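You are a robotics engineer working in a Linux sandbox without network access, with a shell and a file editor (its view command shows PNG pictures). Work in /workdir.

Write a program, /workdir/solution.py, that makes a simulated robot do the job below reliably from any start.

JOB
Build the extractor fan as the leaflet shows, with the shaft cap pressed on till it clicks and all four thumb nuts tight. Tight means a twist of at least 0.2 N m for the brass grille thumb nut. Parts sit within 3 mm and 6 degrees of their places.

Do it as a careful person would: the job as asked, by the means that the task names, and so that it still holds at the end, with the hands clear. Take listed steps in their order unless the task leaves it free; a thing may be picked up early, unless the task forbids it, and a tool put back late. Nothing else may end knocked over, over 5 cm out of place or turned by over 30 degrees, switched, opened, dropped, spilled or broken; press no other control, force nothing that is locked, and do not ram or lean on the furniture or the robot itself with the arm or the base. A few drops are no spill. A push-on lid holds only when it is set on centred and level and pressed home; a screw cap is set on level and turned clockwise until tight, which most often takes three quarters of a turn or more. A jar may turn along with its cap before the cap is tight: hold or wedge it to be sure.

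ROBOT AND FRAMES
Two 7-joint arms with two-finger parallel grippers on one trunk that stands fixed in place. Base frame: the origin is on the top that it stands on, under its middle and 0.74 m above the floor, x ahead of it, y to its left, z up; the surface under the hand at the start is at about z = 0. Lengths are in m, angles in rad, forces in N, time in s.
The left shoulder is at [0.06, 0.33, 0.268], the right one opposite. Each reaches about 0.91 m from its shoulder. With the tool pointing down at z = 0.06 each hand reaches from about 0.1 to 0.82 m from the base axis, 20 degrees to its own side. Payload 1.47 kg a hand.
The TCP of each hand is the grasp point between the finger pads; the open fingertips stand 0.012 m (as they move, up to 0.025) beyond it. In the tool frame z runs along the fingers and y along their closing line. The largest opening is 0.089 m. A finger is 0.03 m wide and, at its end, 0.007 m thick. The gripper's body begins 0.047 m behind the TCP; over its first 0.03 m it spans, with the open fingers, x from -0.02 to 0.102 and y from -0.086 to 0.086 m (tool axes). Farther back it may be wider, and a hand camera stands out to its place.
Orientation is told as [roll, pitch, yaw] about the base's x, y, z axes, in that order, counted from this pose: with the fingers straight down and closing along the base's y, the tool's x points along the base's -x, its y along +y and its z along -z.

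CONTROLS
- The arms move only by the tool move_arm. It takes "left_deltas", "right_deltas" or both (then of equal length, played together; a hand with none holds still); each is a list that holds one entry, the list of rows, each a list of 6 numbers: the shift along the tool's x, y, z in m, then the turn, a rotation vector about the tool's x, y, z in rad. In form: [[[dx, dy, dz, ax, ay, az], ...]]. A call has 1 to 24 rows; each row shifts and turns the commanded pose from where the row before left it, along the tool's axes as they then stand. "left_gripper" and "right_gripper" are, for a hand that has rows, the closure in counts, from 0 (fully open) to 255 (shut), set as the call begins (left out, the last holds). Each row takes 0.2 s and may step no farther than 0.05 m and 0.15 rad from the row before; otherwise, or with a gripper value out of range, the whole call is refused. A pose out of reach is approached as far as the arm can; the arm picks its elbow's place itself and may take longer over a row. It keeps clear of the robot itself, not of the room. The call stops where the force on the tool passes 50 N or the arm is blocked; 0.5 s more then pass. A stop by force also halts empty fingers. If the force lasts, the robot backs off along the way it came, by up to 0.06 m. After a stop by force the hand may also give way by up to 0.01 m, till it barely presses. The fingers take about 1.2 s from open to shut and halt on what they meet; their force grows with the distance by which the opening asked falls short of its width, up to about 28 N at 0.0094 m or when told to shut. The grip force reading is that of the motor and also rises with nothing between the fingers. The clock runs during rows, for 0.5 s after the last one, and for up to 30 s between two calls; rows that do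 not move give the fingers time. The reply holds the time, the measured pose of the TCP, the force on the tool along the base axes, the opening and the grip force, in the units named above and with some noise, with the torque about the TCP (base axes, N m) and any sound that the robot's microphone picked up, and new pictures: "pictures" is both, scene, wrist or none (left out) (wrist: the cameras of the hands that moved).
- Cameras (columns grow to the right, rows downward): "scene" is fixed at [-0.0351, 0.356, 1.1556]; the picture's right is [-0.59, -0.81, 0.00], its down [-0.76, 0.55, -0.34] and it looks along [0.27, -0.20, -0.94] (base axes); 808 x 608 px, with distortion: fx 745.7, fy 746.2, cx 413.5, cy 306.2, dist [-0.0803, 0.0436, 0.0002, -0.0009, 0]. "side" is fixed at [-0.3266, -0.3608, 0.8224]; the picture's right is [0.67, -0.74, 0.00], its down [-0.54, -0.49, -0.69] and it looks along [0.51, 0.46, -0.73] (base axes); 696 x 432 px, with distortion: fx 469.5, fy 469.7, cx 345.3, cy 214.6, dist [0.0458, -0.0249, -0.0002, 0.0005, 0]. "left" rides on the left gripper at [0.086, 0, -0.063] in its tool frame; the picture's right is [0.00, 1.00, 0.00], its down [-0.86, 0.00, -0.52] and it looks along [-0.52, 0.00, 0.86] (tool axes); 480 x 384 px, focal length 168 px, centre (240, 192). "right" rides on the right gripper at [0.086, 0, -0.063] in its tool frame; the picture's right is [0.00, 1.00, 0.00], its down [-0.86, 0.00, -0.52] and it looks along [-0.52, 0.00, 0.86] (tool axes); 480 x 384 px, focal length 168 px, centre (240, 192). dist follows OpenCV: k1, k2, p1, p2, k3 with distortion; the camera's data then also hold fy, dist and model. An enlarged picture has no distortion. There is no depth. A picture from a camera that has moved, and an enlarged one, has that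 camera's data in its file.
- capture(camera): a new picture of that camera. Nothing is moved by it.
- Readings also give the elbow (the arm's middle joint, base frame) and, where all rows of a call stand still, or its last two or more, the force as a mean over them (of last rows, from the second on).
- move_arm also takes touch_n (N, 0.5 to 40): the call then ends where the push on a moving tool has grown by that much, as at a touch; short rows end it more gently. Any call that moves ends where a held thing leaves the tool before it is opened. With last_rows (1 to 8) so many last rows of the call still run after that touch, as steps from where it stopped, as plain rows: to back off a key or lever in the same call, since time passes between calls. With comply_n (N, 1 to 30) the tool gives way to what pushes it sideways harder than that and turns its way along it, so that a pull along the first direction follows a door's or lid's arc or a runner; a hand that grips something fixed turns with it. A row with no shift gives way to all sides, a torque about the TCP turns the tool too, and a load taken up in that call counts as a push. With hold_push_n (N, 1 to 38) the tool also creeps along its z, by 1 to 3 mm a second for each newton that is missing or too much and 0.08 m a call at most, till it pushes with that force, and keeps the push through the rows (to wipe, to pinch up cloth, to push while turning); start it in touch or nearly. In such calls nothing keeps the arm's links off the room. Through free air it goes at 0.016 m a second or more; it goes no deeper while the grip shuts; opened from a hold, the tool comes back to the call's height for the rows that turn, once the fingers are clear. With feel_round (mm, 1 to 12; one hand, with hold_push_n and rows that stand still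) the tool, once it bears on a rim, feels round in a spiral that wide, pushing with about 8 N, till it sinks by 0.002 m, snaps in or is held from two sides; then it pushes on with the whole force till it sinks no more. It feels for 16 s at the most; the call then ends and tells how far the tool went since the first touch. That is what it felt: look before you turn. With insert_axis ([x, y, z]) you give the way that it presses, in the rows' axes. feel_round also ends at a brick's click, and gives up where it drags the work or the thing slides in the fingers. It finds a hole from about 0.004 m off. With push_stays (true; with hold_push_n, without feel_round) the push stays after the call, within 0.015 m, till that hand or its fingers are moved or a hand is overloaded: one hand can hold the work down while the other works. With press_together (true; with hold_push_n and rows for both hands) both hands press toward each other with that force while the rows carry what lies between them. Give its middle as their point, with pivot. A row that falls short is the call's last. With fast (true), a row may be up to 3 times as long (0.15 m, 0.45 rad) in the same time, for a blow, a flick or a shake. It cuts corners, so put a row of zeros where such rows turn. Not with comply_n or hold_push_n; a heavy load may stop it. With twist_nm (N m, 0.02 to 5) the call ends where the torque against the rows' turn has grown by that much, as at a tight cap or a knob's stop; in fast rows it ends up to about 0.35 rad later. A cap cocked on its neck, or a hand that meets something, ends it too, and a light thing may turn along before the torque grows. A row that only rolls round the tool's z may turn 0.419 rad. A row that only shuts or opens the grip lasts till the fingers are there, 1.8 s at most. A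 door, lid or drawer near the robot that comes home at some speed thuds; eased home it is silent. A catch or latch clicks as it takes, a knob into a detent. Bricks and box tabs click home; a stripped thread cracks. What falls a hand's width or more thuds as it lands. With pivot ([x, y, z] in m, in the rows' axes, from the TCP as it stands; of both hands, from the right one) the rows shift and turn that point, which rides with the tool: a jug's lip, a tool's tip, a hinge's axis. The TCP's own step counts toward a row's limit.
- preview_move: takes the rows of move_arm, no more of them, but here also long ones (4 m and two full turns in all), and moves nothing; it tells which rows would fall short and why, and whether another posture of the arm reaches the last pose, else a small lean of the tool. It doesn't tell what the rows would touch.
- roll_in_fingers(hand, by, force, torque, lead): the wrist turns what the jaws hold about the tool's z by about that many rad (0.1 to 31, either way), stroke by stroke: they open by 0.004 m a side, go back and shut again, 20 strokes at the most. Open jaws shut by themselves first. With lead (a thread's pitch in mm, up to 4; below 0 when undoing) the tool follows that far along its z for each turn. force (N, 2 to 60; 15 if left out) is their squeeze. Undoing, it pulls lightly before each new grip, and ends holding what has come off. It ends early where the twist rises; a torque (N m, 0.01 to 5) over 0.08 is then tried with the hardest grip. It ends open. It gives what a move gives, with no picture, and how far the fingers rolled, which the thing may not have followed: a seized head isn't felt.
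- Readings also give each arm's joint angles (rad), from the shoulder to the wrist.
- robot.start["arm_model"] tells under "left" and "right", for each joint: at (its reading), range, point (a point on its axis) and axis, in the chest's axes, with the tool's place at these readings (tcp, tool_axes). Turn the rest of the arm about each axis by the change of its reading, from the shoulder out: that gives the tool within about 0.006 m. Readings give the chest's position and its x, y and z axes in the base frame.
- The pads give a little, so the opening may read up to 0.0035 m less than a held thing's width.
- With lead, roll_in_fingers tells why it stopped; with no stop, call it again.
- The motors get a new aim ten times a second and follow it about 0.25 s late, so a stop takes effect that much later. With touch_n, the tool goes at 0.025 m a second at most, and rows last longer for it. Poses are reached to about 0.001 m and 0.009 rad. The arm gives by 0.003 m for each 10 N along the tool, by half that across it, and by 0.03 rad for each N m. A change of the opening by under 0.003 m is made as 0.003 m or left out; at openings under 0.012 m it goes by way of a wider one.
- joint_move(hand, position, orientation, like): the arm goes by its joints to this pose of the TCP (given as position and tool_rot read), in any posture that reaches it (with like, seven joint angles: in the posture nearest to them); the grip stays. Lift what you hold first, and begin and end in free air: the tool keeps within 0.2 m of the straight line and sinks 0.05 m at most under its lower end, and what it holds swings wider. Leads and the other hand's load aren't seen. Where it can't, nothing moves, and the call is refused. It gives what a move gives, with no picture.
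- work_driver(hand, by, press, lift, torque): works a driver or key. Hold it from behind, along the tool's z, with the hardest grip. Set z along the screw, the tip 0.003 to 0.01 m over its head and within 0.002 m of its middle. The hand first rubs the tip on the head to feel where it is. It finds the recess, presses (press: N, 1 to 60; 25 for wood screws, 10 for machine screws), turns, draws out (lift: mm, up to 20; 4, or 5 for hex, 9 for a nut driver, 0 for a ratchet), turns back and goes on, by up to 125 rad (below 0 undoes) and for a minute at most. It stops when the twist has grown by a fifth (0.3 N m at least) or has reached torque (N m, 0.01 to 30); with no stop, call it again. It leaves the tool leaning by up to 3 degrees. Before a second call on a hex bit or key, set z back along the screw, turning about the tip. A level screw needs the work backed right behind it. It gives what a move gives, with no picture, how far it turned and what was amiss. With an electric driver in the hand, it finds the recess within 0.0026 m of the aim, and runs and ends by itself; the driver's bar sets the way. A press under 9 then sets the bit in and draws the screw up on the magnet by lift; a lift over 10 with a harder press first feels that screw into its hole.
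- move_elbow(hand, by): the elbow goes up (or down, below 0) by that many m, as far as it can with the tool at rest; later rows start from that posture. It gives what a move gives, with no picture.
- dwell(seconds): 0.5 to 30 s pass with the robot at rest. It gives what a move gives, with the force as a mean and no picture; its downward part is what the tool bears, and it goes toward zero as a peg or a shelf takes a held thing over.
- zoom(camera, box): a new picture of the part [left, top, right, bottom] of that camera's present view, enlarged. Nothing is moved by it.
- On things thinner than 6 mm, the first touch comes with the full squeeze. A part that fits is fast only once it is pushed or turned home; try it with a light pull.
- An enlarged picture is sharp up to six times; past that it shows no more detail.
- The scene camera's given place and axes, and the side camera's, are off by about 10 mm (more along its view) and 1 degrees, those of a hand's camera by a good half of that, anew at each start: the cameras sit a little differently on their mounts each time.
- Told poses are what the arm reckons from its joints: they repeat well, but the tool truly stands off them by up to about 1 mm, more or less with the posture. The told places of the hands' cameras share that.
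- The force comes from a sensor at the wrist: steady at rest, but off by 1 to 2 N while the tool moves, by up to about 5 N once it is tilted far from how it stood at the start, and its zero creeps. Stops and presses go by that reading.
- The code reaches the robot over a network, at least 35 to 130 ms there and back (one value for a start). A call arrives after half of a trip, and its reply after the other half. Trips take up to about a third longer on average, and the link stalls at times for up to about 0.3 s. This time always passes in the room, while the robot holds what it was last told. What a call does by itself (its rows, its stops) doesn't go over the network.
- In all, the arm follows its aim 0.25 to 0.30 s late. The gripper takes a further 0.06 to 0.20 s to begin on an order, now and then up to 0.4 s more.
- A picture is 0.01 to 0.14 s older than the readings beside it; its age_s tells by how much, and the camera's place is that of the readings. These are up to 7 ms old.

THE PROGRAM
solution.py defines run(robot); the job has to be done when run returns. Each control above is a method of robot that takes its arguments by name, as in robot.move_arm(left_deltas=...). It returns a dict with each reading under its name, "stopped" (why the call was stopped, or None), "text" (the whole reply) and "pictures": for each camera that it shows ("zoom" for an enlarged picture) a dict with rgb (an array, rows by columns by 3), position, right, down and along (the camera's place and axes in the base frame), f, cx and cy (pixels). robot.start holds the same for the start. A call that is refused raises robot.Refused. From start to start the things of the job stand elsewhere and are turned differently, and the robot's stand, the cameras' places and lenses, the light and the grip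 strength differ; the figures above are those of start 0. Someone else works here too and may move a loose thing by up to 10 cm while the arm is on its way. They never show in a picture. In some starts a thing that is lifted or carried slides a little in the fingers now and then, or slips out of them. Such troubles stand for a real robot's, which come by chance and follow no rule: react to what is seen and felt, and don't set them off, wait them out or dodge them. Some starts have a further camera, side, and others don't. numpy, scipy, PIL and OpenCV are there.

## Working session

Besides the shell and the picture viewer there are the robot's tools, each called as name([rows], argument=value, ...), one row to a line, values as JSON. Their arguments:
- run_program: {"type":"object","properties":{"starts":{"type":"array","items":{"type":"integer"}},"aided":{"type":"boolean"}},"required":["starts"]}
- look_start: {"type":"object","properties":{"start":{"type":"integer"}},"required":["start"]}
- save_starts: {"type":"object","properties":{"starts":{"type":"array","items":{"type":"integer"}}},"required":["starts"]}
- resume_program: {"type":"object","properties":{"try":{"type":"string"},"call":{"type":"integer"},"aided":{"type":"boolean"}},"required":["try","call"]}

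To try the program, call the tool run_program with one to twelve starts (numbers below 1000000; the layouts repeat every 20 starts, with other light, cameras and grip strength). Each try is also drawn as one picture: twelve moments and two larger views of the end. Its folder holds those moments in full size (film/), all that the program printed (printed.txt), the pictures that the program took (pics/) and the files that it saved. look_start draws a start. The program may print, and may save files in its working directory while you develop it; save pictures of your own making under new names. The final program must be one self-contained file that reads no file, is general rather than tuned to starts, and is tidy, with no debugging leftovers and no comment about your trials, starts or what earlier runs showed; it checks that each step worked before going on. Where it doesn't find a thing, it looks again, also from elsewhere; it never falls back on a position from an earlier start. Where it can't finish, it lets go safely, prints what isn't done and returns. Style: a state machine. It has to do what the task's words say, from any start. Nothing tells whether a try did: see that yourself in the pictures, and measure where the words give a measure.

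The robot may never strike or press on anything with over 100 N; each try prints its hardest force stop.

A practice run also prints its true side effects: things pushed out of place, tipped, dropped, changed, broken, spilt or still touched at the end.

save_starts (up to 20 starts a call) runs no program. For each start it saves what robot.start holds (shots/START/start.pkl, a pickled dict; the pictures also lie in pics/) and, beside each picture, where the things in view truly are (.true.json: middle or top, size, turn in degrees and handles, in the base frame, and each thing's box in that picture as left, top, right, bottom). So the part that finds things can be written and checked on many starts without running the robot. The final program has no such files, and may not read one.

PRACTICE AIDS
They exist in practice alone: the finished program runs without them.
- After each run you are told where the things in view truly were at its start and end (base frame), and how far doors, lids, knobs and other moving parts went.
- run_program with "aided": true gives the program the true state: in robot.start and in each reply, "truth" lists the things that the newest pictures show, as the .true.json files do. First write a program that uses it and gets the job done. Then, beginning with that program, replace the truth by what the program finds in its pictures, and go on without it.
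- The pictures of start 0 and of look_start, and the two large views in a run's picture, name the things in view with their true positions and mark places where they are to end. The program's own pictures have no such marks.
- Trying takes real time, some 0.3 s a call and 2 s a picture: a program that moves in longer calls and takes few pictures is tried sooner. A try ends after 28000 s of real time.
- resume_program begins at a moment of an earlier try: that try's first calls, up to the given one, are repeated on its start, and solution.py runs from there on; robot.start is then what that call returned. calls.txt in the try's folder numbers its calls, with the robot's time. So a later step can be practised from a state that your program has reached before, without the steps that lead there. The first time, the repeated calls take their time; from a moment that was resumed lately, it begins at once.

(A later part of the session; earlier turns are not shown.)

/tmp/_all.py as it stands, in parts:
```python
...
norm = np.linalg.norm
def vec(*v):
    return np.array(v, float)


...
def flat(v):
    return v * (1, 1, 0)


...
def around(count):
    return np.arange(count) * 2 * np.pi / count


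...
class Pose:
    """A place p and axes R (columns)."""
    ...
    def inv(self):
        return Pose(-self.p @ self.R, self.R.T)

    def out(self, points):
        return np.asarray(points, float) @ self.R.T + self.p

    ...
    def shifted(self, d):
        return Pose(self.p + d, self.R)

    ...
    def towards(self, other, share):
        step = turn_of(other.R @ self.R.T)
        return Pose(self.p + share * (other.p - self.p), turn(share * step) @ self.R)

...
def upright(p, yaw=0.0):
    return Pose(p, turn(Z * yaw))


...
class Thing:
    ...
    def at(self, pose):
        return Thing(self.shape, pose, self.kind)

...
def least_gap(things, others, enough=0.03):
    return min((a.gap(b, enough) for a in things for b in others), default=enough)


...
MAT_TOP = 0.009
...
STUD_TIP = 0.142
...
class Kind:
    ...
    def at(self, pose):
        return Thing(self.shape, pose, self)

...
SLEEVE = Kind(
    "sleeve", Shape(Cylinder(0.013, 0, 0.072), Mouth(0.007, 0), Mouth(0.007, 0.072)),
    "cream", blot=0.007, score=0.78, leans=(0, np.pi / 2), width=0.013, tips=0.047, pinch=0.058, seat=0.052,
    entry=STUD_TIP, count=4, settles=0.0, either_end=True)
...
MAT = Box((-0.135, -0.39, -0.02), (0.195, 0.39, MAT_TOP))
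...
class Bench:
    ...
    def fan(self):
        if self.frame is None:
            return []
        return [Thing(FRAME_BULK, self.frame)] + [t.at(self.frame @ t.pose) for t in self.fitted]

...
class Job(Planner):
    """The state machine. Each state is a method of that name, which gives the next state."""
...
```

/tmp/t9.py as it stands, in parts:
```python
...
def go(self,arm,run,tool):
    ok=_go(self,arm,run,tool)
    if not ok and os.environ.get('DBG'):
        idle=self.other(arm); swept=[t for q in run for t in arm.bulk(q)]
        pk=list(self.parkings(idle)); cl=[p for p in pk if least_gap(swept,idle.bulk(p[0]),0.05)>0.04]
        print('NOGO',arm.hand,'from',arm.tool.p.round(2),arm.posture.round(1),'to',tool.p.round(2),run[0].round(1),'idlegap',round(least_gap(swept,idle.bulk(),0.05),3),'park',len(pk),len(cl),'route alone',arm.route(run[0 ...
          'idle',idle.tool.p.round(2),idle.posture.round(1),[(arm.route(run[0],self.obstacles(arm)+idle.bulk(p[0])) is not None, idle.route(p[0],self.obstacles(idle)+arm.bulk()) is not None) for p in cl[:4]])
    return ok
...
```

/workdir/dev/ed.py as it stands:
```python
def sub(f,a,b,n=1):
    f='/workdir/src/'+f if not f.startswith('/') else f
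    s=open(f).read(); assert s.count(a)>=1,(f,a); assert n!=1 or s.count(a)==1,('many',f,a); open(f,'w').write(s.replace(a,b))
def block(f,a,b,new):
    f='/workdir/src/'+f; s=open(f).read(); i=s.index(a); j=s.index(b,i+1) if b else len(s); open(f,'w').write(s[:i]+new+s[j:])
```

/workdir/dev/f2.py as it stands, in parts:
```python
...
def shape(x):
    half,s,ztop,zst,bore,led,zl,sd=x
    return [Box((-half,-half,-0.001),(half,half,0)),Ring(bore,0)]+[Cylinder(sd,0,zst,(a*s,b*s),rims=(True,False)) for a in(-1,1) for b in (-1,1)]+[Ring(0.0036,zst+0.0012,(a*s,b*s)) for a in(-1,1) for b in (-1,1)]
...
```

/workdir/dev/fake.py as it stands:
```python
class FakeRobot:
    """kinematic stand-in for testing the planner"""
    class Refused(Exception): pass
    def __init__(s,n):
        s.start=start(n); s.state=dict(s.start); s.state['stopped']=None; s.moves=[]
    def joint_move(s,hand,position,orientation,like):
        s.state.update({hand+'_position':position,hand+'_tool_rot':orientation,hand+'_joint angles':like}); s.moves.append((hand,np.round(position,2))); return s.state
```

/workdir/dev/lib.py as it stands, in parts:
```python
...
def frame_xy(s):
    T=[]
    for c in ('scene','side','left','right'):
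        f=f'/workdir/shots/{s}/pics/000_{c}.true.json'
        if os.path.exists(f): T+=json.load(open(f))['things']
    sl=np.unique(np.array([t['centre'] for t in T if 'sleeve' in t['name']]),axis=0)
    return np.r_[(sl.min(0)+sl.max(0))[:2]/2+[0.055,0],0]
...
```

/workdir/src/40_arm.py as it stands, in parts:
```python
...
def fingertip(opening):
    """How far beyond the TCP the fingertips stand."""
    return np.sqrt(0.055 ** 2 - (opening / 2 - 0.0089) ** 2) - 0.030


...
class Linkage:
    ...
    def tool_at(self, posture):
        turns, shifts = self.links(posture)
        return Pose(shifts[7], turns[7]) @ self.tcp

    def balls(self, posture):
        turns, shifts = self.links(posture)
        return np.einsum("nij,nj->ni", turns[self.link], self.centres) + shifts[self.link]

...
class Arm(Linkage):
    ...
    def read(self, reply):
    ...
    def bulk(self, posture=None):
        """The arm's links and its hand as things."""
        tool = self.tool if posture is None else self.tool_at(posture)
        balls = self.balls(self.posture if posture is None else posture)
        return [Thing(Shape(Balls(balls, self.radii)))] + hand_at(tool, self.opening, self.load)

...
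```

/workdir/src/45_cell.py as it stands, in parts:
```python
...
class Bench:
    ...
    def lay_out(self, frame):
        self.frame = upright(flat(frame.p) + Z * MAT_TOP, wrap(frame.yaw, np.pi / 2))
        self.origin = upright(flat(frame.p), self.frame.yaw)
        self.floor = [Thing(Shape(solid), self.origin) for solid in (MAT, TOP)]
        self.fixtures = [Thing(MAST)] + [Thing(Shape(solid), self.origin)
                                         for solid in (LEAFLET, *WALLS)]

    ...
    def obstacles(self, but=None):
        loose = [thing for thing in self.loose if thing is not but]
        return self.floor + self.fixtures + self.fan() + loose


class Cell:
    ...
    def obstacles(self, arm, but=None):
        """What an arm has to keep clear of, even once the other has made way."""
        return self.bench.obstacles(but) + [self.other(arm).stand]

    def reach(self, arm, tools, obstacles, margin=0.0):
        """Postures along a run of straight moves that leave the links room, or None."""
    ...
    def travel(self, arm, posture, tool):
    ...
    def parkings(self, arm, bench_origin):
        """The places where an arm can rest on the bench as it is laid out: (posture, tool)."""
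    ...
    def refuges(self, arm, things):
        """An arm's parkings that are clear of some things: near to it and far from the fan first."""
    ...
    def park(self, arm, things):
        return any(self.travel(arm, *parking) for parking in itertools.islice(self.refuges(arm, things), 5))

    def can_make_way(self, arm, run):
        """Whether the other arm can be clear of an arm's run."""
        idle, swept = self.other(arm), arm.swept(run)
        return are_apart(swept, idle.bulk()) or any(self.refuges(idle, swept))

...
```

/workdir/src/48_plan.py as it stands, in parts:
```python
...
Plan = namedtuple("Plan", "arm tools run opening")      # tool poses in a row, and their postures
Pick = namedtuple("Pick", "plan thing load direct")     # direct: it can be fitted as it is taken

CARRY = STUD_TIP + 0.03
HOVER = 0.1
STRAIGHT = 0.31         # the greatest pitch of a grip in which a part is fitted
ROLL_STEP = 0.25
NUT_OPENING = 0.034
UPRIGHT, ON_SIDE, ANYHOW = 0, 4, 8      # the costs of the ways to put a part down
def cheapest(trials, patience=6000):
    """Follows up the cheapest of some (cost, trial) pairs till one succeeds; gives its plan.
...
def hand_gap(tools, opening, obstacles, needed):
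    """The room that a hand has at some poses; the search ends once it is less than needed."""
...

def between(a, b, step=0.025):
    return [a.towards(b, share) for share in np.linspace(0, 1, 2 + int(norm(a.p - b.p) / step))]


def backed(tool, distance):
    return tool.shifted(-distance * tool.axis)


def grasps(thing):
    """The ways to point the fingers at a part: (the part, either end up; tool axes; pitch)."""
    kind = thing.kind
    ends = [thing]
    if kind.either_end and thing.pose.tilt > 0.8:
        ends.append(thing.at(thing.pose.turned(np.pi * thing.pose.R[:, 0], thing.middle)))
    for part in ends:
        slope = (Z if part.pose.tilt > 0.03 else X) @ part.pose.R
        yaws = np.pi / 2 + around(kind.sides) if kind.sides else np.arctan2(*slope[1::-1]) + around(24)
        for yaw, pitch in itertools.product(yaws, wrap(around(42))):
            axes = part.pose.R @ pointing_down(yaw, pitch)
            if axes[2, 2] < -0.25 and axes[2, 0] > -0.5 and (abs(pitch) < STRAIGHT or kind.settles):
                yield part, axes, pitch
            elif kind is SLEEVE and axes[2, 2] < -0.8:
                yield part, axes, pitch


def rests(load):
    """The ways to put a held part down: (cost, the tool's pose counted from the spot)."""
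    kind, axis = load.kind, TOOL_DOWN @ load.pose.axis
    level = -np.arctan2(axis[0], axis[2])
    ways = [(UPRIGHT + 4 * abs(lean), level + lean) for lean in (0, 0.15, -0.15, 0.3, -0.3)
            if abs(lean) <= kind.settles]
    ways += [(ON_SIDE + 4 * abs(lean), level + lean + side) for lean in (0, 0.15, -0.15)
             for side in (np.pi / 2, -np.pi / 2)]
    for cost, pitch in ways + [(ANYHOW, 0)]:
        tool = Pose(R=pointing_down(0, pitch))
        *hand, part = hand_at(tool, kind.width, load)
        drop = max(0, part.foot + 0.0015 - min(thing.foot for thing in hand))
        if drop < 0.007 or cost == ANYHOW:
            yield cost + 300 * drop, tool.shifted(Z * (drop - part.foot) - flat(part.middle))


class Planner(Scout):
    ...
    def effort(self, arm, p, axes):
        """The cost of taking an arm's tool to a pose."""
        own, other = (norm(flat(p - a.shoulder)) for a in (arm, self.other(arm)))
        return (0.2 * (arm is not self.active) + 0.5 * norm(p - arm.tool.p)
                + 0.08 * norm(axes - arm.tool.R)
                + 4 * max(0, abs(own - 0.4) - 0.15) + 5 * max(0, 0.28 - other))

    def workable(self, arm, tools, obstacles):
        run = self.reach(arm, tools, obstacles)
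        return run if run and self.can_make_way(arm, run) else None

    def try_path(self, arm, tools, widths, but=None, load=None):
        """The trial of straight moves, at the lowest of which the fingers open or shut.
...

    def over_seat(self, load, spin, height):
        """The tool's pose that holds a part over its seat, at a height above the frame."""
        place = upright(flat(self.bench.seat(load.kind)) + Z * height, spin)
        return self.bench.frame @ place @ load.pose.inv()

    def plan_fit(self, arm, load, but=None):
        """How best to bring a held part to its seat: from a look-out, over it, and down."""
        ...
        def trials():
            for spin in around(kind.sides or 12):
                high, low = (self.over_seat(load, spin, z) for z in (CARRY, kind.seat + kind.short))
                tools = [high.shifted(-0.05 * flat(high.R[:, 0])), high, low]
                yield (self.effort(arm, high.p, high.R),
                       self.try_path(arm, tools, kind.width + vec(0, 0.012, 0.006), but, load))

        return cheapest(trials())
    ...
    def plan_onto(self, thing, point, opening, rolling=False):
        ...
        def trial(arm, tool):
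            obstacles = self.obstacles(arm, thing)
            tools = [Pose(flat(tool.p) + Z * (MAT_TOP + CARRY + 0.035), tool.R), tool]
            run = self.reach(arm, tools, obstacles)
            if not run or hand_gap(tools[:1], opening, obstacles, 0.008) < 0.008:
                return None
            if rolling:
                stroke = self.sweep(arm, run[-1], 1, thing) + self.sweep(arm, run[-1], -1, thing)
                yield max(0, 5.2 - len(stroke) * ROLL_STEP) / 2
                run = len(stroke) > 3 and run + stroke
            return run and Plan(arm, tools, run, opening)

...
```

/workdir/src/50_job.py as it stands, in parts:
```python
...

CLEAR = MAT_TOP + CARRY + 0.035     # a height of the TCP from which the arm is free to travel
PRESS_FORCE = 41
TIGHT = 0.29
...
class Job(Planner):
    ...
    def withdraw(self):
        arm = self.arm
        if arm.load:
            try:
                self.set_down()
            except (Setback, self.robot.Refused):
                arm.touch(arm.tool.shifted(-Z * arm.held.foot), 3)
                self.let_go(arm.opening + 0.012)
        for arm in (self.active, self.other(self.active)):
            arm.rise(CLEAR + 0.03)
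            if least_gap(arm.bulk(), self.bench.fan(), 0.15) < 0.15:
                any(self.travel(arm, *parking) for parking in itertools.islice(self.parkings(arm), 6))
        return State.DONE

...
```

```bash
cd /workdir; python3 - <<'P'
exec(open('/workdir/dev/ed.py').read())
f='48_plan.py'
block(f,'    def workable(self','    def over_seat','''    def fit_fingers(self, arm, tools, kind, but=None):
        """The opening with which a hand can pass through some poses, and its cost; or None.

        At the lowest of them the fingers open or shut on a part.
        """
        floor, lowest = self.bench.floor, min(tools, key=lambda tool: tool.p[2])
        if hand_gap([lowest], kind.width, floor, 0.0011) < 0.0011:
            return None
        near = [thing for thing in self.obstacles(arm, but) + [arm.stand]
                if thing not in floor and thing.room(lowest.p[None], 0, 0.4) < 0.4]
        for spare in (0.012, 0.006):
            opening = kind.width + spare
            gap = hand_gap(path_of(tools), opening, near, 0.002)
            if gap >= 0.002 and hand_gap([lowest], opening, floor, 0.0011) >= 0.0011:
                return opening, 150 * (0.01 - gap) + 100 * (0.012 - spare)
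        return None

    def workable(self, arm, tools, but=None):
        """The postures for some straight moves, if the other arm can make way for them."""
        run = self.reach(arm, tools, self.obstacles(arm, but))
        return run if run and self.can_make_way(arm, run) else None

    def try_carrying(self, arm, tools, load, but):
        """The trial of straight moves that end where a held part is let go."""
        others = [thing for thing in self.bench.loose if thing is not but]
        fingers = self.fit_fingers(arm, tools, load.kind, but)
        if not fingers or least_gap([load.at(t @ load.pose) for t in path_of(tools)], others) < 0.001:
            return None
        opening, cost = fingers
        yield cost
        run = self.workable(arm, tools, but)
        return run and Plan(arm, tools, run, opening)

    def plan_pick(self, things, aside=False):
        """How best to take one of some loose parts, to fit it or just to put it aside."""
        def trials():
            for thing in things:
                kind = thing.kind
                depths = dict.fromkeys((kind.pinch - kind.tips, 0.0035, 0.001))
                for (part, axes, pitch), arm in itertools.product(grasps(thing), self.arms):
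                    pinch = part.pose.out(Z * kind.pinch)
                    direct = abs(pitch) < STRAIGHT and not aside
                    cost = (self.effort(arm, pinch, axes) + 1.5 * (1 + axes[2, 2])
                            + min(3 * abs(pitch), 3) + 3 * (not direct)
                            + sum(0.5 + 1.5 * (norm(tool.R - axes) < 0.6) for tool in self.failed
                                  if norm(tool.p - pinch) < 0.05))
                    dead_end = []
                    for (i, depth), along in itertools.product(enumerate(depths), SHIFTS):
                        offset = (along, 0, depth - fingertip(kind.width))
                        yield (cost + 100 * abs(along) + 0.7 * i,
                               trial(arm, thing, part, pinch, axes, offset, direct, dead_end))

        def trial(arm, thing, part, pinch, axes, offset, direct, dead_end):
            if dead_end:
                return None
            tool = Pose(pinch + axes @ offset, axes)
            load = part.at(tool.inv() @ part.pose)
            tools = [backed(tool, HOVER), tool, tool.shifted(Z * max(MAT_TOP + CARRY - part.foot, 0.03))]
            fingers = self.fit_fingers(arm, tools, thing.kind, thing)
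            if not fingers or hand_gap([tool], fingers[0], [thing], 0.0015) < 0.0015:
                return None
            rest = min(cost for cost, _ in rests(load))
            yield fingers[1] + (0 if direct else rest)
            run = not dead_end and self.workable(arm, tools, thing)
            if not run:
                dead_end.append(tool)
                return None
            plan = Plan(arm, tools, run, fingers[0])
            if direct:
                if self.plan_fit(arm, load, thing):
                    return Pick(plan, thing, load, True)
                yield 3 + rest
            if rest < ANYHOW and self.plan_set_down(arm, load, thing):
                return Pick(plan, thing, load, False)
            return None

        return cheapest(trials(), 15000)

    def plan_set_down(self, arm, load, but=None):
        """How best to put a held part down on a free spot of the mat."""
        bench, radius = self.bench, load.shape.radius
        low, high = MAT.ends[:, :2] + vec(1, -1)[:, None] * (radius + 0.01)
        spots = bench.origin.out([(x, y, MAT_TOP) for x in np.arange(low[0], high[0], 0.04)
                                  for y in np.arange(low[1], high[1], 0.04)])
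        others = [thing for thing in self.obstacles(arm, but) + [arm.stand] if thing not in bench.floor]
        ways = sorted(rests(load), key=lambda way: way[0])[:4]

        def trials():
            for spot in spots:
                room = min(thing.room(spot[None] + Z * 0.01, radius, 0.07) for thing in others)
                awkward = 3 * abs(norm(flat(spot - arm.shoulder)) - 0.4)
                for (cost, rest), yaw in itertools.product(ways if room > 0.005 else (), around(12)):
                    tool = upright(spot, yaw) @ rest
                    yield (cost + awkward + 30 * (0.07 - room) + self.effort(arm, tool.p, tool.R),
                           self.try_carrying(arm, [tool.shifted(Z * 0.12), tool], load, but))

        return cheapest(trials(), 300)

''')
sub(f,'''                yield (self.effort(arm, high.p, high.R),
                       self.try_path(arm, tools, kind.width + vec(0, 0.012, 0.006), but, load))
''','''                yield self.effort(arm, high.p, high.R), self.try_carrying(arm, tools, load, but)
''')
block(f,'def between(','def backed','''def path_of(tools):
    """Poses along straight moves through some poses, the lowest first."""
    return sorted((a.towards(b, share) for a, b in zip(tools, tools[1:])
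                   for share in np.linspace(0, 1, 2 + int(norm(a.p - b.p) / 0.025))),
                  key=lambda tool: tool.p[2])


''')
sub(f,'ROLL_STEP = 0.25\n','SHIFTS = (0, 0.006, -0.006, 0.011, -0.011)      # of a part across the pads\nROLL_STEP = 0.25\n')
sub(f,'''            if axes[2, 2] < -0.25 and axes[2, 0] > -0.5 and (abs(pitch) < STRAIGHT or kind.settles):
                yield part, axes, pitch
            elif kind is SLEEVE and axes[2, 2] < -0.8:
                yield part, axes, pitch
''','''            if axes[2, 2] < -0.25 and axes[2, 0] > -0.65 and abs(axes[2, 1]) < 0.5:
                yield part, axes, pitch
''')
sub(f,'''    ways += [(ON_SIDE + 4 * abs(lean), level + lean + side) for lean in (0, 0.15, -0.15)
             for side in (np.pi / 2, -np.pi / 2)]
''','''    if np.pi / 2 in kind.leans:
        ways += [(ON_SIDE + 4 * abs(lean), level + lean + side) for lean in (0, 0.15, -0.15)
                 for side in (np.pi / 2, -np.pi / 2)]
''')
sub(f,'''            run = self.reach(arm, tools, obstacles)
            if not run or hand_gap(tools[:1], opening, obstacles, 0.008) < 0.008:
                return None
''','''            run = self.workable(arm, tools, thing)
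            if not run or hand_gap(tools[:1], opening, self.obstacles(arm, thing), 0.008) < 0.008:
                return None
''')
sub(f,'''            obstacles = self.obstacles(arm, thing)
            tools = [Pose(flat(tool.p) + Z * (MAT_TOP + CARRY + 0.035), tool.R), tool]
''','''            tools = [Pose(flat(tool.p) + Z * CLEAR, tool.R), tool]
''')
sub(f,'run = len(stroke) > 3 and run + stroke','run = len(stroke) > 3 and self.can_make_way(arm, stroke) and run + stroke')
sub(f,'CARRY = STUD_TIP + 0.03\n','''CARRY = STUD_TIP + 0.03             # the height above the frame at which parts are carried
CLEAR = MAT_TOP + CARRY + 0.035     # a height of the TCP from which the arm is free to travel
''')
f='50_job.py'
sub(f,'CLEAR = MAT_TOP + CARRY + 0.035     # a height of the TCP from which the arm is free to travel\n','')
sub(f,'any(self.travel(arm, *parking) for parking in itertools.islice(self.parkings(arm), 6))','self.park(arm, self.bench.fan())')
sub('/tmp/t9.py',"pk=list(self.parkings(idle)); cl=[p for p in pk if least_gap(swept,idle.bulk(p[0]),0.05)>0.04]","pk=self.parkings(idle,self.bench.origin); cl=list(self.refuges(idle,swept))")
P
export OMP_NUM_THREADS=1 DBG=1; (python3 /tmp/t9.py 0 1 2 3 4 5 6 7 8 9 > /tmp/o1 2>&1 & python3 /tmp/t9.py 10 11 12 13 14 15 16 17 18 19 > /tmp/o2 2>&1; wait); cat /tmp/o1 /tmp/o2
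```

```text
NOGO left from [0.28 0.21 0.22] [ 0.5 -0.8  0.   2.7  0.   1.2 -2.6] to [ 0.18 -0.28  0.13] [ 1.4  0.5  0.   1.7 -0.1  0.8 -2.5] idlegap 0.026 park 5 0 route alone True rooms [0.03, np.float64(0.023)] idle [ 0.37 -0.13  0.32] [ 0.8 -0.4 -0.2  2.1 -0.1  1.4 -2.5] []
NOGO right from [ 0.36 -0.33  0.35] [-1.2 -1.   0.7  2.2  0.6  1.8  2.5] to [0.22 0.27 0.22] [ 1.3  0.5  0.   1.4 -0.   1.3 -1.8] idlegap -0.03 park 20 1 route alone False rooms [0.03, np.float64(0.019)] idle [0.22 0.27 0.21] [ 0.3 -1.4 -0.1  3.   0.   1.4  2.3] [(False, True)]
0 34s 41 fla:l | gro:l | gro:l | gro:l | gro:l | mot:l | imp:l | cap:l NOGO p0.15 w-0.15 al0 d3.0 4.2s | sle:l | sle:l | sle:l p0.15 w0.15 al0 d11.0 16.6s | sle:l p0.15 w0.15 al0 d11.0 | gri:l | nut:l scrl6.2 | nut:l scrl6.5 | nut:l p0.15 w-0.15 al-0 d5.0 scrr5.8 NOGO
NOGO left from [0.01 0.63 0.35] [-3.  -1.   0.7  2.2  0.6  1.8  2.5] to [0.25 0.01 0.14] [ 1.  -0.2  0.   2.5 -0.   0.8  2.9] idlegap -0.003 park 5 4 route alone True rooms [0.03, 0.03] idle [ 0.32 -0.05  0.37] [ 0.7 -0.3  0.1  1.9  0.   1.5 -2.3] [(True, False), (True, False), (True, False), (True, False)]
NOGO left from [0.01 0.63 0.35] [-3.  -1.   0.7  2.2  0.6  1.8  2.5] to [0.41 0.06 0.15] [0.7 0.  0.  2.3 0.  0.9 0.7] idlegap 0.019 park 5 5 route alone True rooms [0.03, 0.03] idle [ 0.32 -0.05  0.37] [ 0.7 -0.3  0.1  1.9  0.   1.5 -2.3] [(True, False), (True, False), (True, False), (True, False)]
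NOGO left from [0.01 0.63 0.35] [-3.  -1.   0.7  2.2  0.6  1.8  2.5] to [ 0.22 -0.16  0.14] [ 1.3  0.3  0.   2.  -0.   0.9  2.8] idlegap 0.016 park 5 1 route alone True rooms [0.03, 0.03] idle [ 0.36 -0.33  0.35] [-1.2 -1.   0.7  2.2  0.6  1.8  2.5] [(False, True)]
NOGO right from [ 0.36 -0.33  0.35] [-1.2 -1.   0.7  2.2  0.6  1.8  2.5] to [0.22 0.27 0.22] [ 1.3  0.5  0.   1.4 -0.   1.3 -1.8] idlegap -0.04 park 20 1 route alone False rooms [0.03, np.float64(0.019)] idle [0.22 0.27 0.21] [ 0.5 -1.2 -0.1  2.9 -0.1  1.4  0.5] [(False, True)]
1 67s 46 fla:l | gro:l | gro:l | gro:l NOGO | gro:l p0.15 w-0.15 al-6 d1.0 6.0s | mot:l | imp:l NOGO | cap:r p0.30 w0.29 al-6 d3.0 7.5s | sle:r | sle:r | sle:l p0.15 w0.15 al0 d11.0 17.0s | sle:l p0.15 w0.15 al0 d11.0 | gri:l | nut:l scrl5.8 | nut:l NOGO scrl6.5 | nut:l p0.45 w-0.43 al11 d5.0 3.1s SET t0.00 drop0.0 | nut:l scrr5.8 NOGO
2 18s 50 fla:l | gro:l | gro:l | gro:r 2.6s | gro:r | mot:l | imp:r | cap:r | sle:r | sle:r | sle:l | sle:l p0.15 w0.15 al0 d11.0 | gri:r | nut:r scrr5.8 | nut:l p0.15 w0.15 al0 d5.0 scrl5.8 | nut:l p0.15 w-0.15 al-0 d5.0 scrl6.0
3 11s 43 fla:l | gro:l | gro:l | gro:l | gro:l | mot:l | imp:r | cap:r | sle:r | sle:r | sle:r | sle:r | gri:r | nut:r scrr5.5 | nut:r scrr6.0 | nut:r p0.00 w0.00 al6 d5.0 scrr5.5
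4 19s 45 fla:l | gro:l | gro:l | gro:r | gro:r | mot:l | imp:l | 
  NOPICK cap [array([ 0.283, -0.366,  0.009])] 3.2s
 | sle:l | sle:l | sle:r | sle:r | gri:r | nut:r scrr5.8 | nut:l scrl5.8 | nut:l p0.15 w0.15 al0 d5.0 scrl6.2
5 17s 49 fla:l | gro:l | gro:l | gro:l | gro:r p0.00 w0.00 al6 d3.5 | mot:l | imp:l | cap:r | sle:r | sle:r | sle:l | sle:l p0.15 w0.15 al0 d11.0 | gri:r | nut:r scrr5.8 | nut:l p0.00 w0.00 al6 d5.0 scrl5.8 | nut:r 3.6s scrr5.5
6 35s 57 fla:l | gro:l | gro:l | gro:l | gro:r p0.00 w0.00 al-6 d3.5 5.7s | mot:l | imp:l | cap:r p1.20 w-0.37 al0 d1.0 9.4s SET t0.30 drop5.3 | cap:r | sle:r | sle:r | sle:l | sle:l p0.30 w-0.29 al-0 d11.0 3.5s | gri:r | nut:r scrr5.8 | nut:l scrl6.0 | nut:l p0.15 w0.15 al-0 d5.0 scrl6.5
NOGO right from [ 0.29 -0.52  0.35] [ 0.5 -1.  -0.7  2.2 -0.6  1.8 -2.5] to [0.1  0.22 0.13] [ 1.5  0.4  0.   1.9 -0.   0.9 -1.4] idlegap -0.019 park 12 1 route alone True rooms [0.03, np.float64(0.0)] idle [ 0.27 -0.1   0.22] [ 1.1  0.   0.   2.   0.   1.1 -1.5] [(False, True)]
7 23s 49 fla:l | gro:l | gro:l | gro:r | gro:r | mot:l | imp:r | cap:r | sle:r | sle:r | sle:r | sle:r | gri:r | nut:r scrr5.5 | nut:l scrl5.5 | nut:r NOGO 2.3s scrr5.5
8 37s 62 fla:l | gro:l | gro:l | gro:r 2.2s | gro:r p0.60 w0.12 al6 d1.0 3.1s SET t0.15 drop0.0 | gro:r | mot:l | imp:l | cap:r p0.15 w0.15 al0 d3.0 | sle:r | sle:r | sle:l | sle:l p0.30 w-0.29 al-0 d11.0 3.5s | gri:r | nut:r scrr5.8 | nut:l p0.15 w0.15 al0 d5.0 2.0s scrl6.0 | nut:l p0.30 w0.29 al6 d1.0 7.9s scrl6.2
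9 20s 53 fla:l | gro:l | gro:l | gro:l | gro:r 2.1s | mot:l | imp:l | cap:r p0.15 w0.15 al0 d3.0 | sle:r | sle:r | sle:l | sle:l p0.30 w-0.29 al-0 d11.0 3.7s | gri:r | nut:l scrl6.0 | nut:l p0.15 w0.15 al0 d5.0 scrl6.0 | nut:r p0.30 w0.61 al-0 d1.0 scrr5.5
10 11s 45 fla:l | gro:l | gro:l | gro:l | gro:l | mot:l | imp:l | cap:r | sle:r | sle:r | sle:l | sle:l p0.15 w0.15 al0 d11.0 | gri:r | nut:r scrr5.8 | nut:l scrl5.8 | nut:l p0.15 w0.15 al0 d5.0 scrl6.0
11 19s 55 fla:l | gro:l | gro:l | gro:l | gro:r | mot:l | imp:l | cap:r p0.00 w0.00 al6 d3.0 | sle:r | sle:l | sle:l | sle:l p0.15 w-0.15 al0 d11.0 | gri:r | nut:r p0.15 w0.15 al0 d5.0 scrr5.5 | nut:r p0.15 w-0.15 al-0 d5.0 scrr6.0 | nut:l p0.00 w0.76 al-11 d1.0 scrl6.0
12 33s 51 fla:l | gro:l | gro:l | gro:r 3.0s | gro:r p0.00 w0.00 al11 d3.5 4.0s | mot:l | imp:l | cap:r | sle:r | sle:r | sle:l | sle:l | gri:r | nut:r scrr5.8 | nut:l p0.30 w0.29 al-0 d1.0 10.9s scrl6.0 | nut:l p0.45 w0.16 al-6 d1.0 5.1s SET t0.00 drop0.0 | nut:l scrl6.5
13 23s 47 fla:l | gro:l | gro:l | gro:r 2.0s | gro:r p0.00 w0.00 al6 d3.5 | mot:l | imp:l | cap:r p0.15 w0.15 al-0 d3.0 | sle:r | sle:l | sle:l | sle:l p0.15 w-0.15 al0 d11.0 | gri:r | nut:r p0.15 w0.15 al-0 d5.0 2.7s scrr5.5 | nut:r scrr6.0 | nut:r p0.15 w-0.15 al-0 d5.0 3.7s scrr5.5
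14 17s 43 fla:l | gro:l | gro:l | gro:l | gro:l | mot:l | imp:l | cap:r | sle:r | sle:r | sle:l | sle:l p0.15 w0.15 al0 d11.0 | gri:r | nut:r scrr5.8 | nut:r 2.8s scrr5.5 | nut:r p0.15 w0.15 al-0 d5.0 3.4s scrr5.8
15 19s 48 fla:l | gro:l | gro:l | gro:l p0.00 w0.00 al-6 d3.5 | gro:r p0.00 w0.00 al-6 d3.5 | mot:l | imp:l | cap:r | sle:r | sle:r | sle:l | sle:l p0.15 w0.15 al0 d11.0 | gri:r | nut:l scrl5.5 | nut:l p0.15 w0.15 al0 d5.0 2.2s scrl5.5 | nut:r p0.30 w0.29 al-6 d5.0 5.3s scrr5.5
16 17s 49 fla:l | gro:l | gro:l | gro:l | gro:l p0.00 w0.00 al-6 d3.5 | mot:l | imp:l | cap:r p0.30 w0.29 al-6 d3.0 7.2s | sle:r | sle:r | sle:l | sle:l | gri:r | nut:r scrr6.0 | nut:l scrl6.0 | nut:l scrl6.5
17 56s 55 fla:l | gro:l | gro:l | gro:r 7.1s | gro:r p0.30 w-0.29 al6 d1.0 5.5s | mot:l | imp:l | cap:l | sle:l | sle:l | sle:l | sle:l p0.30 w0.29 al-0 d11.0 3.3s | gri:r | nut:l scrl6.2 | nut:r p0.30 w0.29 al-6 d5.0 8.9s scrr5.5 | nut:l p0.45 w-0.43 al11 d5.0 16.2s SET t0.00 drop0.0 | nut:l scrr5.8
18 14s 46 fla:l | gro:l | gro:l | gro:l | gro:l p0.00 w0.00 al-6 d3.5 | mot:l | imp:l | cap:r p0.00 w0.00 al-6 d3.0 | sle:r | sle:r | sle:l | sle:l p0.15 w0.15 al0 d11.0 | gri:r | nut:r scrr5.8 | nut:l scrl5.8 | nut:l p0.30 w0.29 al-6 d5.0 3.2s scrl6.2
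19 18s 48 fla:l | gro:l | gro:l | gro:l | gro:r | mot:l | imp:l | cap:r | sle:r | sle:r | sle:l | sle:l p0.15 w0.15 al0 d11.0 | gri:r | nut:r scrr5.8 | nut:r scrr5.5 | nut:r p0.15 w0.15 al0 d5.0 4.0s scrr5.5
```

```bash
cd /workdir; cat > /tmp/t12.py <<'E'
exec(open('/tmp/t9.py').read().split('for s in map(int')[0])
for s in (0,3):
  r=FakeRobot(s); J=Job(r); b=J.bench; b.lay_out(upright(frame_xy(s))); print(b.frame.p)
  for a in J.arms:
    for q2,q4,q6 in ((-0.3,2.0,1.44),(-0.15,1.5,1.75),(-0.15,1.0,2.2),(-0.15,0.6,2.4),(-0.6,1.4,2.2)):
        t=a.tool_at(vec(0,q2,0,q4,0,q6,0)); B=a.balls(vec(0,q2,0,q4,0,q6,0))
        print(a.hand,(q2,q4,q6),(t.p-flat(a.shoulder)).round(2),round(np.pi-t.tilt,2),'y',(B[:,1]-a.radii).min().round(2),(B[:,1]+a.radii).max().round(2),'top',B[:,2].max().round(2),[int(1000*a.room(vec(q1,q2,0,q4,0,q6,0),J.obstacles(a))) for q1 in np.arange(-2.8,2.9,0.35)])
E
OMP_NUM_THREADS=1 python3 /tmp/t12.py
```

```text
[0.28  0.21  0.009]
left (-0.3, 2.0, 1.44) [0.39 0.   0.35] 0.0 y 0.19 0.46 top 0.63 [30, 30, 30, 30, 30, 30, 30, 30, 30, 30, 30, 30, 30, -1, -66, 17, 30]
left (-0.15, 1.5, 1.75) [0.41 0.   0.47] 0.04 y 0.19 0.46 top 0.74 [30, 30, 30, 30, 30, 30, 30, 30, 30, 30, 30, 30, 30, 19, -55, 9, 30]
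left (-0.15, 1.0, 2.2) [0.31 0.   0.61] 0.09 y 0.19 0.46 top 0.88 [30, 30, 30, 30, 30, 30, 30, 30, 30, 30, 30, 30, 30, 30, -15, 30, 30]
left (-0.15, 0.6, 2.4) [0.23 0.   0.69] 0.29 y 0.19 0.46 top 0.95 [30, 30, 30, 30, 30, 30, 30, 30, 30, 30, 30, 30, 30, 30, 30, 30, 30]
left (-0.6, 1.4, 2.2) [0.18 0.   0.6 ] 0.14 y 0.19 0.46 top 0.87 [30, 30, 30, 30, 30, 30, 30, 30, 30, 30, 30, 30, 30, 30, 30, 30, 30]
right (-0.3, 2.0, 1.44) [ 0.39 -0.    0.35] 0.0 y -0.46 -0.19 top 0.63 [-59, -152, -197, -203, -204, -199, -152, -63, 15, 8, 11, 24, 30, -1, -67, 16, 10]
right (-0.15, 1.5, 1.75) [ 0.41 -0.    0.47] 0.04 y -0.46 -0.19 top 0.74 [-66, -156, -203, -201, -194, -205, -159, -70, 15, 23, 30, 30, 30, 19, -54, 9, 10]
right (-0.15, 1.0, 2.2) [ 0.31 -0.    0.61] 0.09 y -0.46 -0.19 top 0.88 [-33, -128, -155, -192, -192, -157, -130, -35, 15, 23, 30, 30, 30, 30, -15, 24, 10]
right (-0.15, 0.6, 2.4) [ 0.23 -0.    0.69] 0.29 y -0.46 -0.19 top 0.95 [-3, -67, -133, -152, -152, -134, -70, -5, 15, 23, 30, 30, 30, 30, 30, 24, 10]
right (-0.6, 1.4, 2.2) [ 0.18 -0.    0.6 ] 0.14 y -0.46 -0.19 top 0.87 [10, -41, -97, -123, -123, -98, -43, 10, 15, -21, -43, -49, -37, -30, -27, -8, 2]
[ 0.33  -0.04   0.009]
left (-0.3, 2.0, 1.44) [ 0.39 -0.    0.35] 0.0 y 0.19 0.46 top 0.63 [30, -10, -115, -151, -151, -117, -13, 30, 30, 30, 30, 30, 30, -1, -66, 16, 30]
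left (-0.15, 1.5, 1.75) [ 0.41 -0.    0.47] 0.04 y 0.19 0.46 top 0.74 [30, -22, -132, -152, -151, -134, -26, 30, 30, 30, 30, 30, 30, 19, -55, 9, 30]
left (-0.15, 1.0, 2.2) [ 0.31 -0.    0.61] 0.09 y 0.19 0.46 top 0.88 [30, 30, -44, -86, -86, -46, 30, 30, 30, 30, 30, 30, 30, 30, -15, 30, 30]
left (-0.15, 0.6, 2.4) [ 0.23 -0.    0.69] 0.29 y 0.19 0.46 top 0.95 [30, 30, 30, 6, 6, 30, 30, 30, 30, 30, 30, 30, 30, 30, 30, 30, 30]
left (-0.6, 1.4, 2.2) [ 0.18 -0.    0.6 ] 0.14 y 0.19 0.46 top 0.87 [30, 30, 30, 30, 30, 30, 30, 30, 30, 30, 30, 30, 30, 30, 30, 30, 30]
right (-0.3, 2.0, 1.44) [ 0.39 -0.    0.35] 0.0 y -0.46 -0.19 top 0.63 [30, 30, -35, -87, -87, -37, 30, 30, 30, 30, 30, 30, 30, -1, -67, 17, 30]
right (-0.15, 1.5, 1.75) [ 0.41 -0.    0.47] 0.04 y -0.46 -0.19 top 0.74 [30, 30, -52, -106, -107, -54, 30, 30, 30, 30, 30, 30, 30, 19, -55, 9, 30]
right (-0.15, 1.0, 2.2) [ 0.31 -0.    0.61] 0.09 y -0.46 -0.19 top 0.88 [30, 30, 30, -6, -7, 30, 30, 30, 30, 30, 30, 30, 30, 30, -15, 30, 30]
right (-0.15, 0.6, 2.4) [ 0.23 -0.    0.69] 0.29 y -0.46 -0.19 top 0.95 [30, 30, 30, 30, 30, 30, 30, 30, 30, 30, 30, 30, 30, 30, 30, 30, 30]
right (-0.6, 1.4, 2.2) [ 0.18 -0.    0.6 ] 0.14 y -0.46 -0.19 top 0.87 [30, 30, 30, 30, 30, 30, 30, 30, 30, 30, 30, 30, 30, 30, 30, 30, 30]
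```

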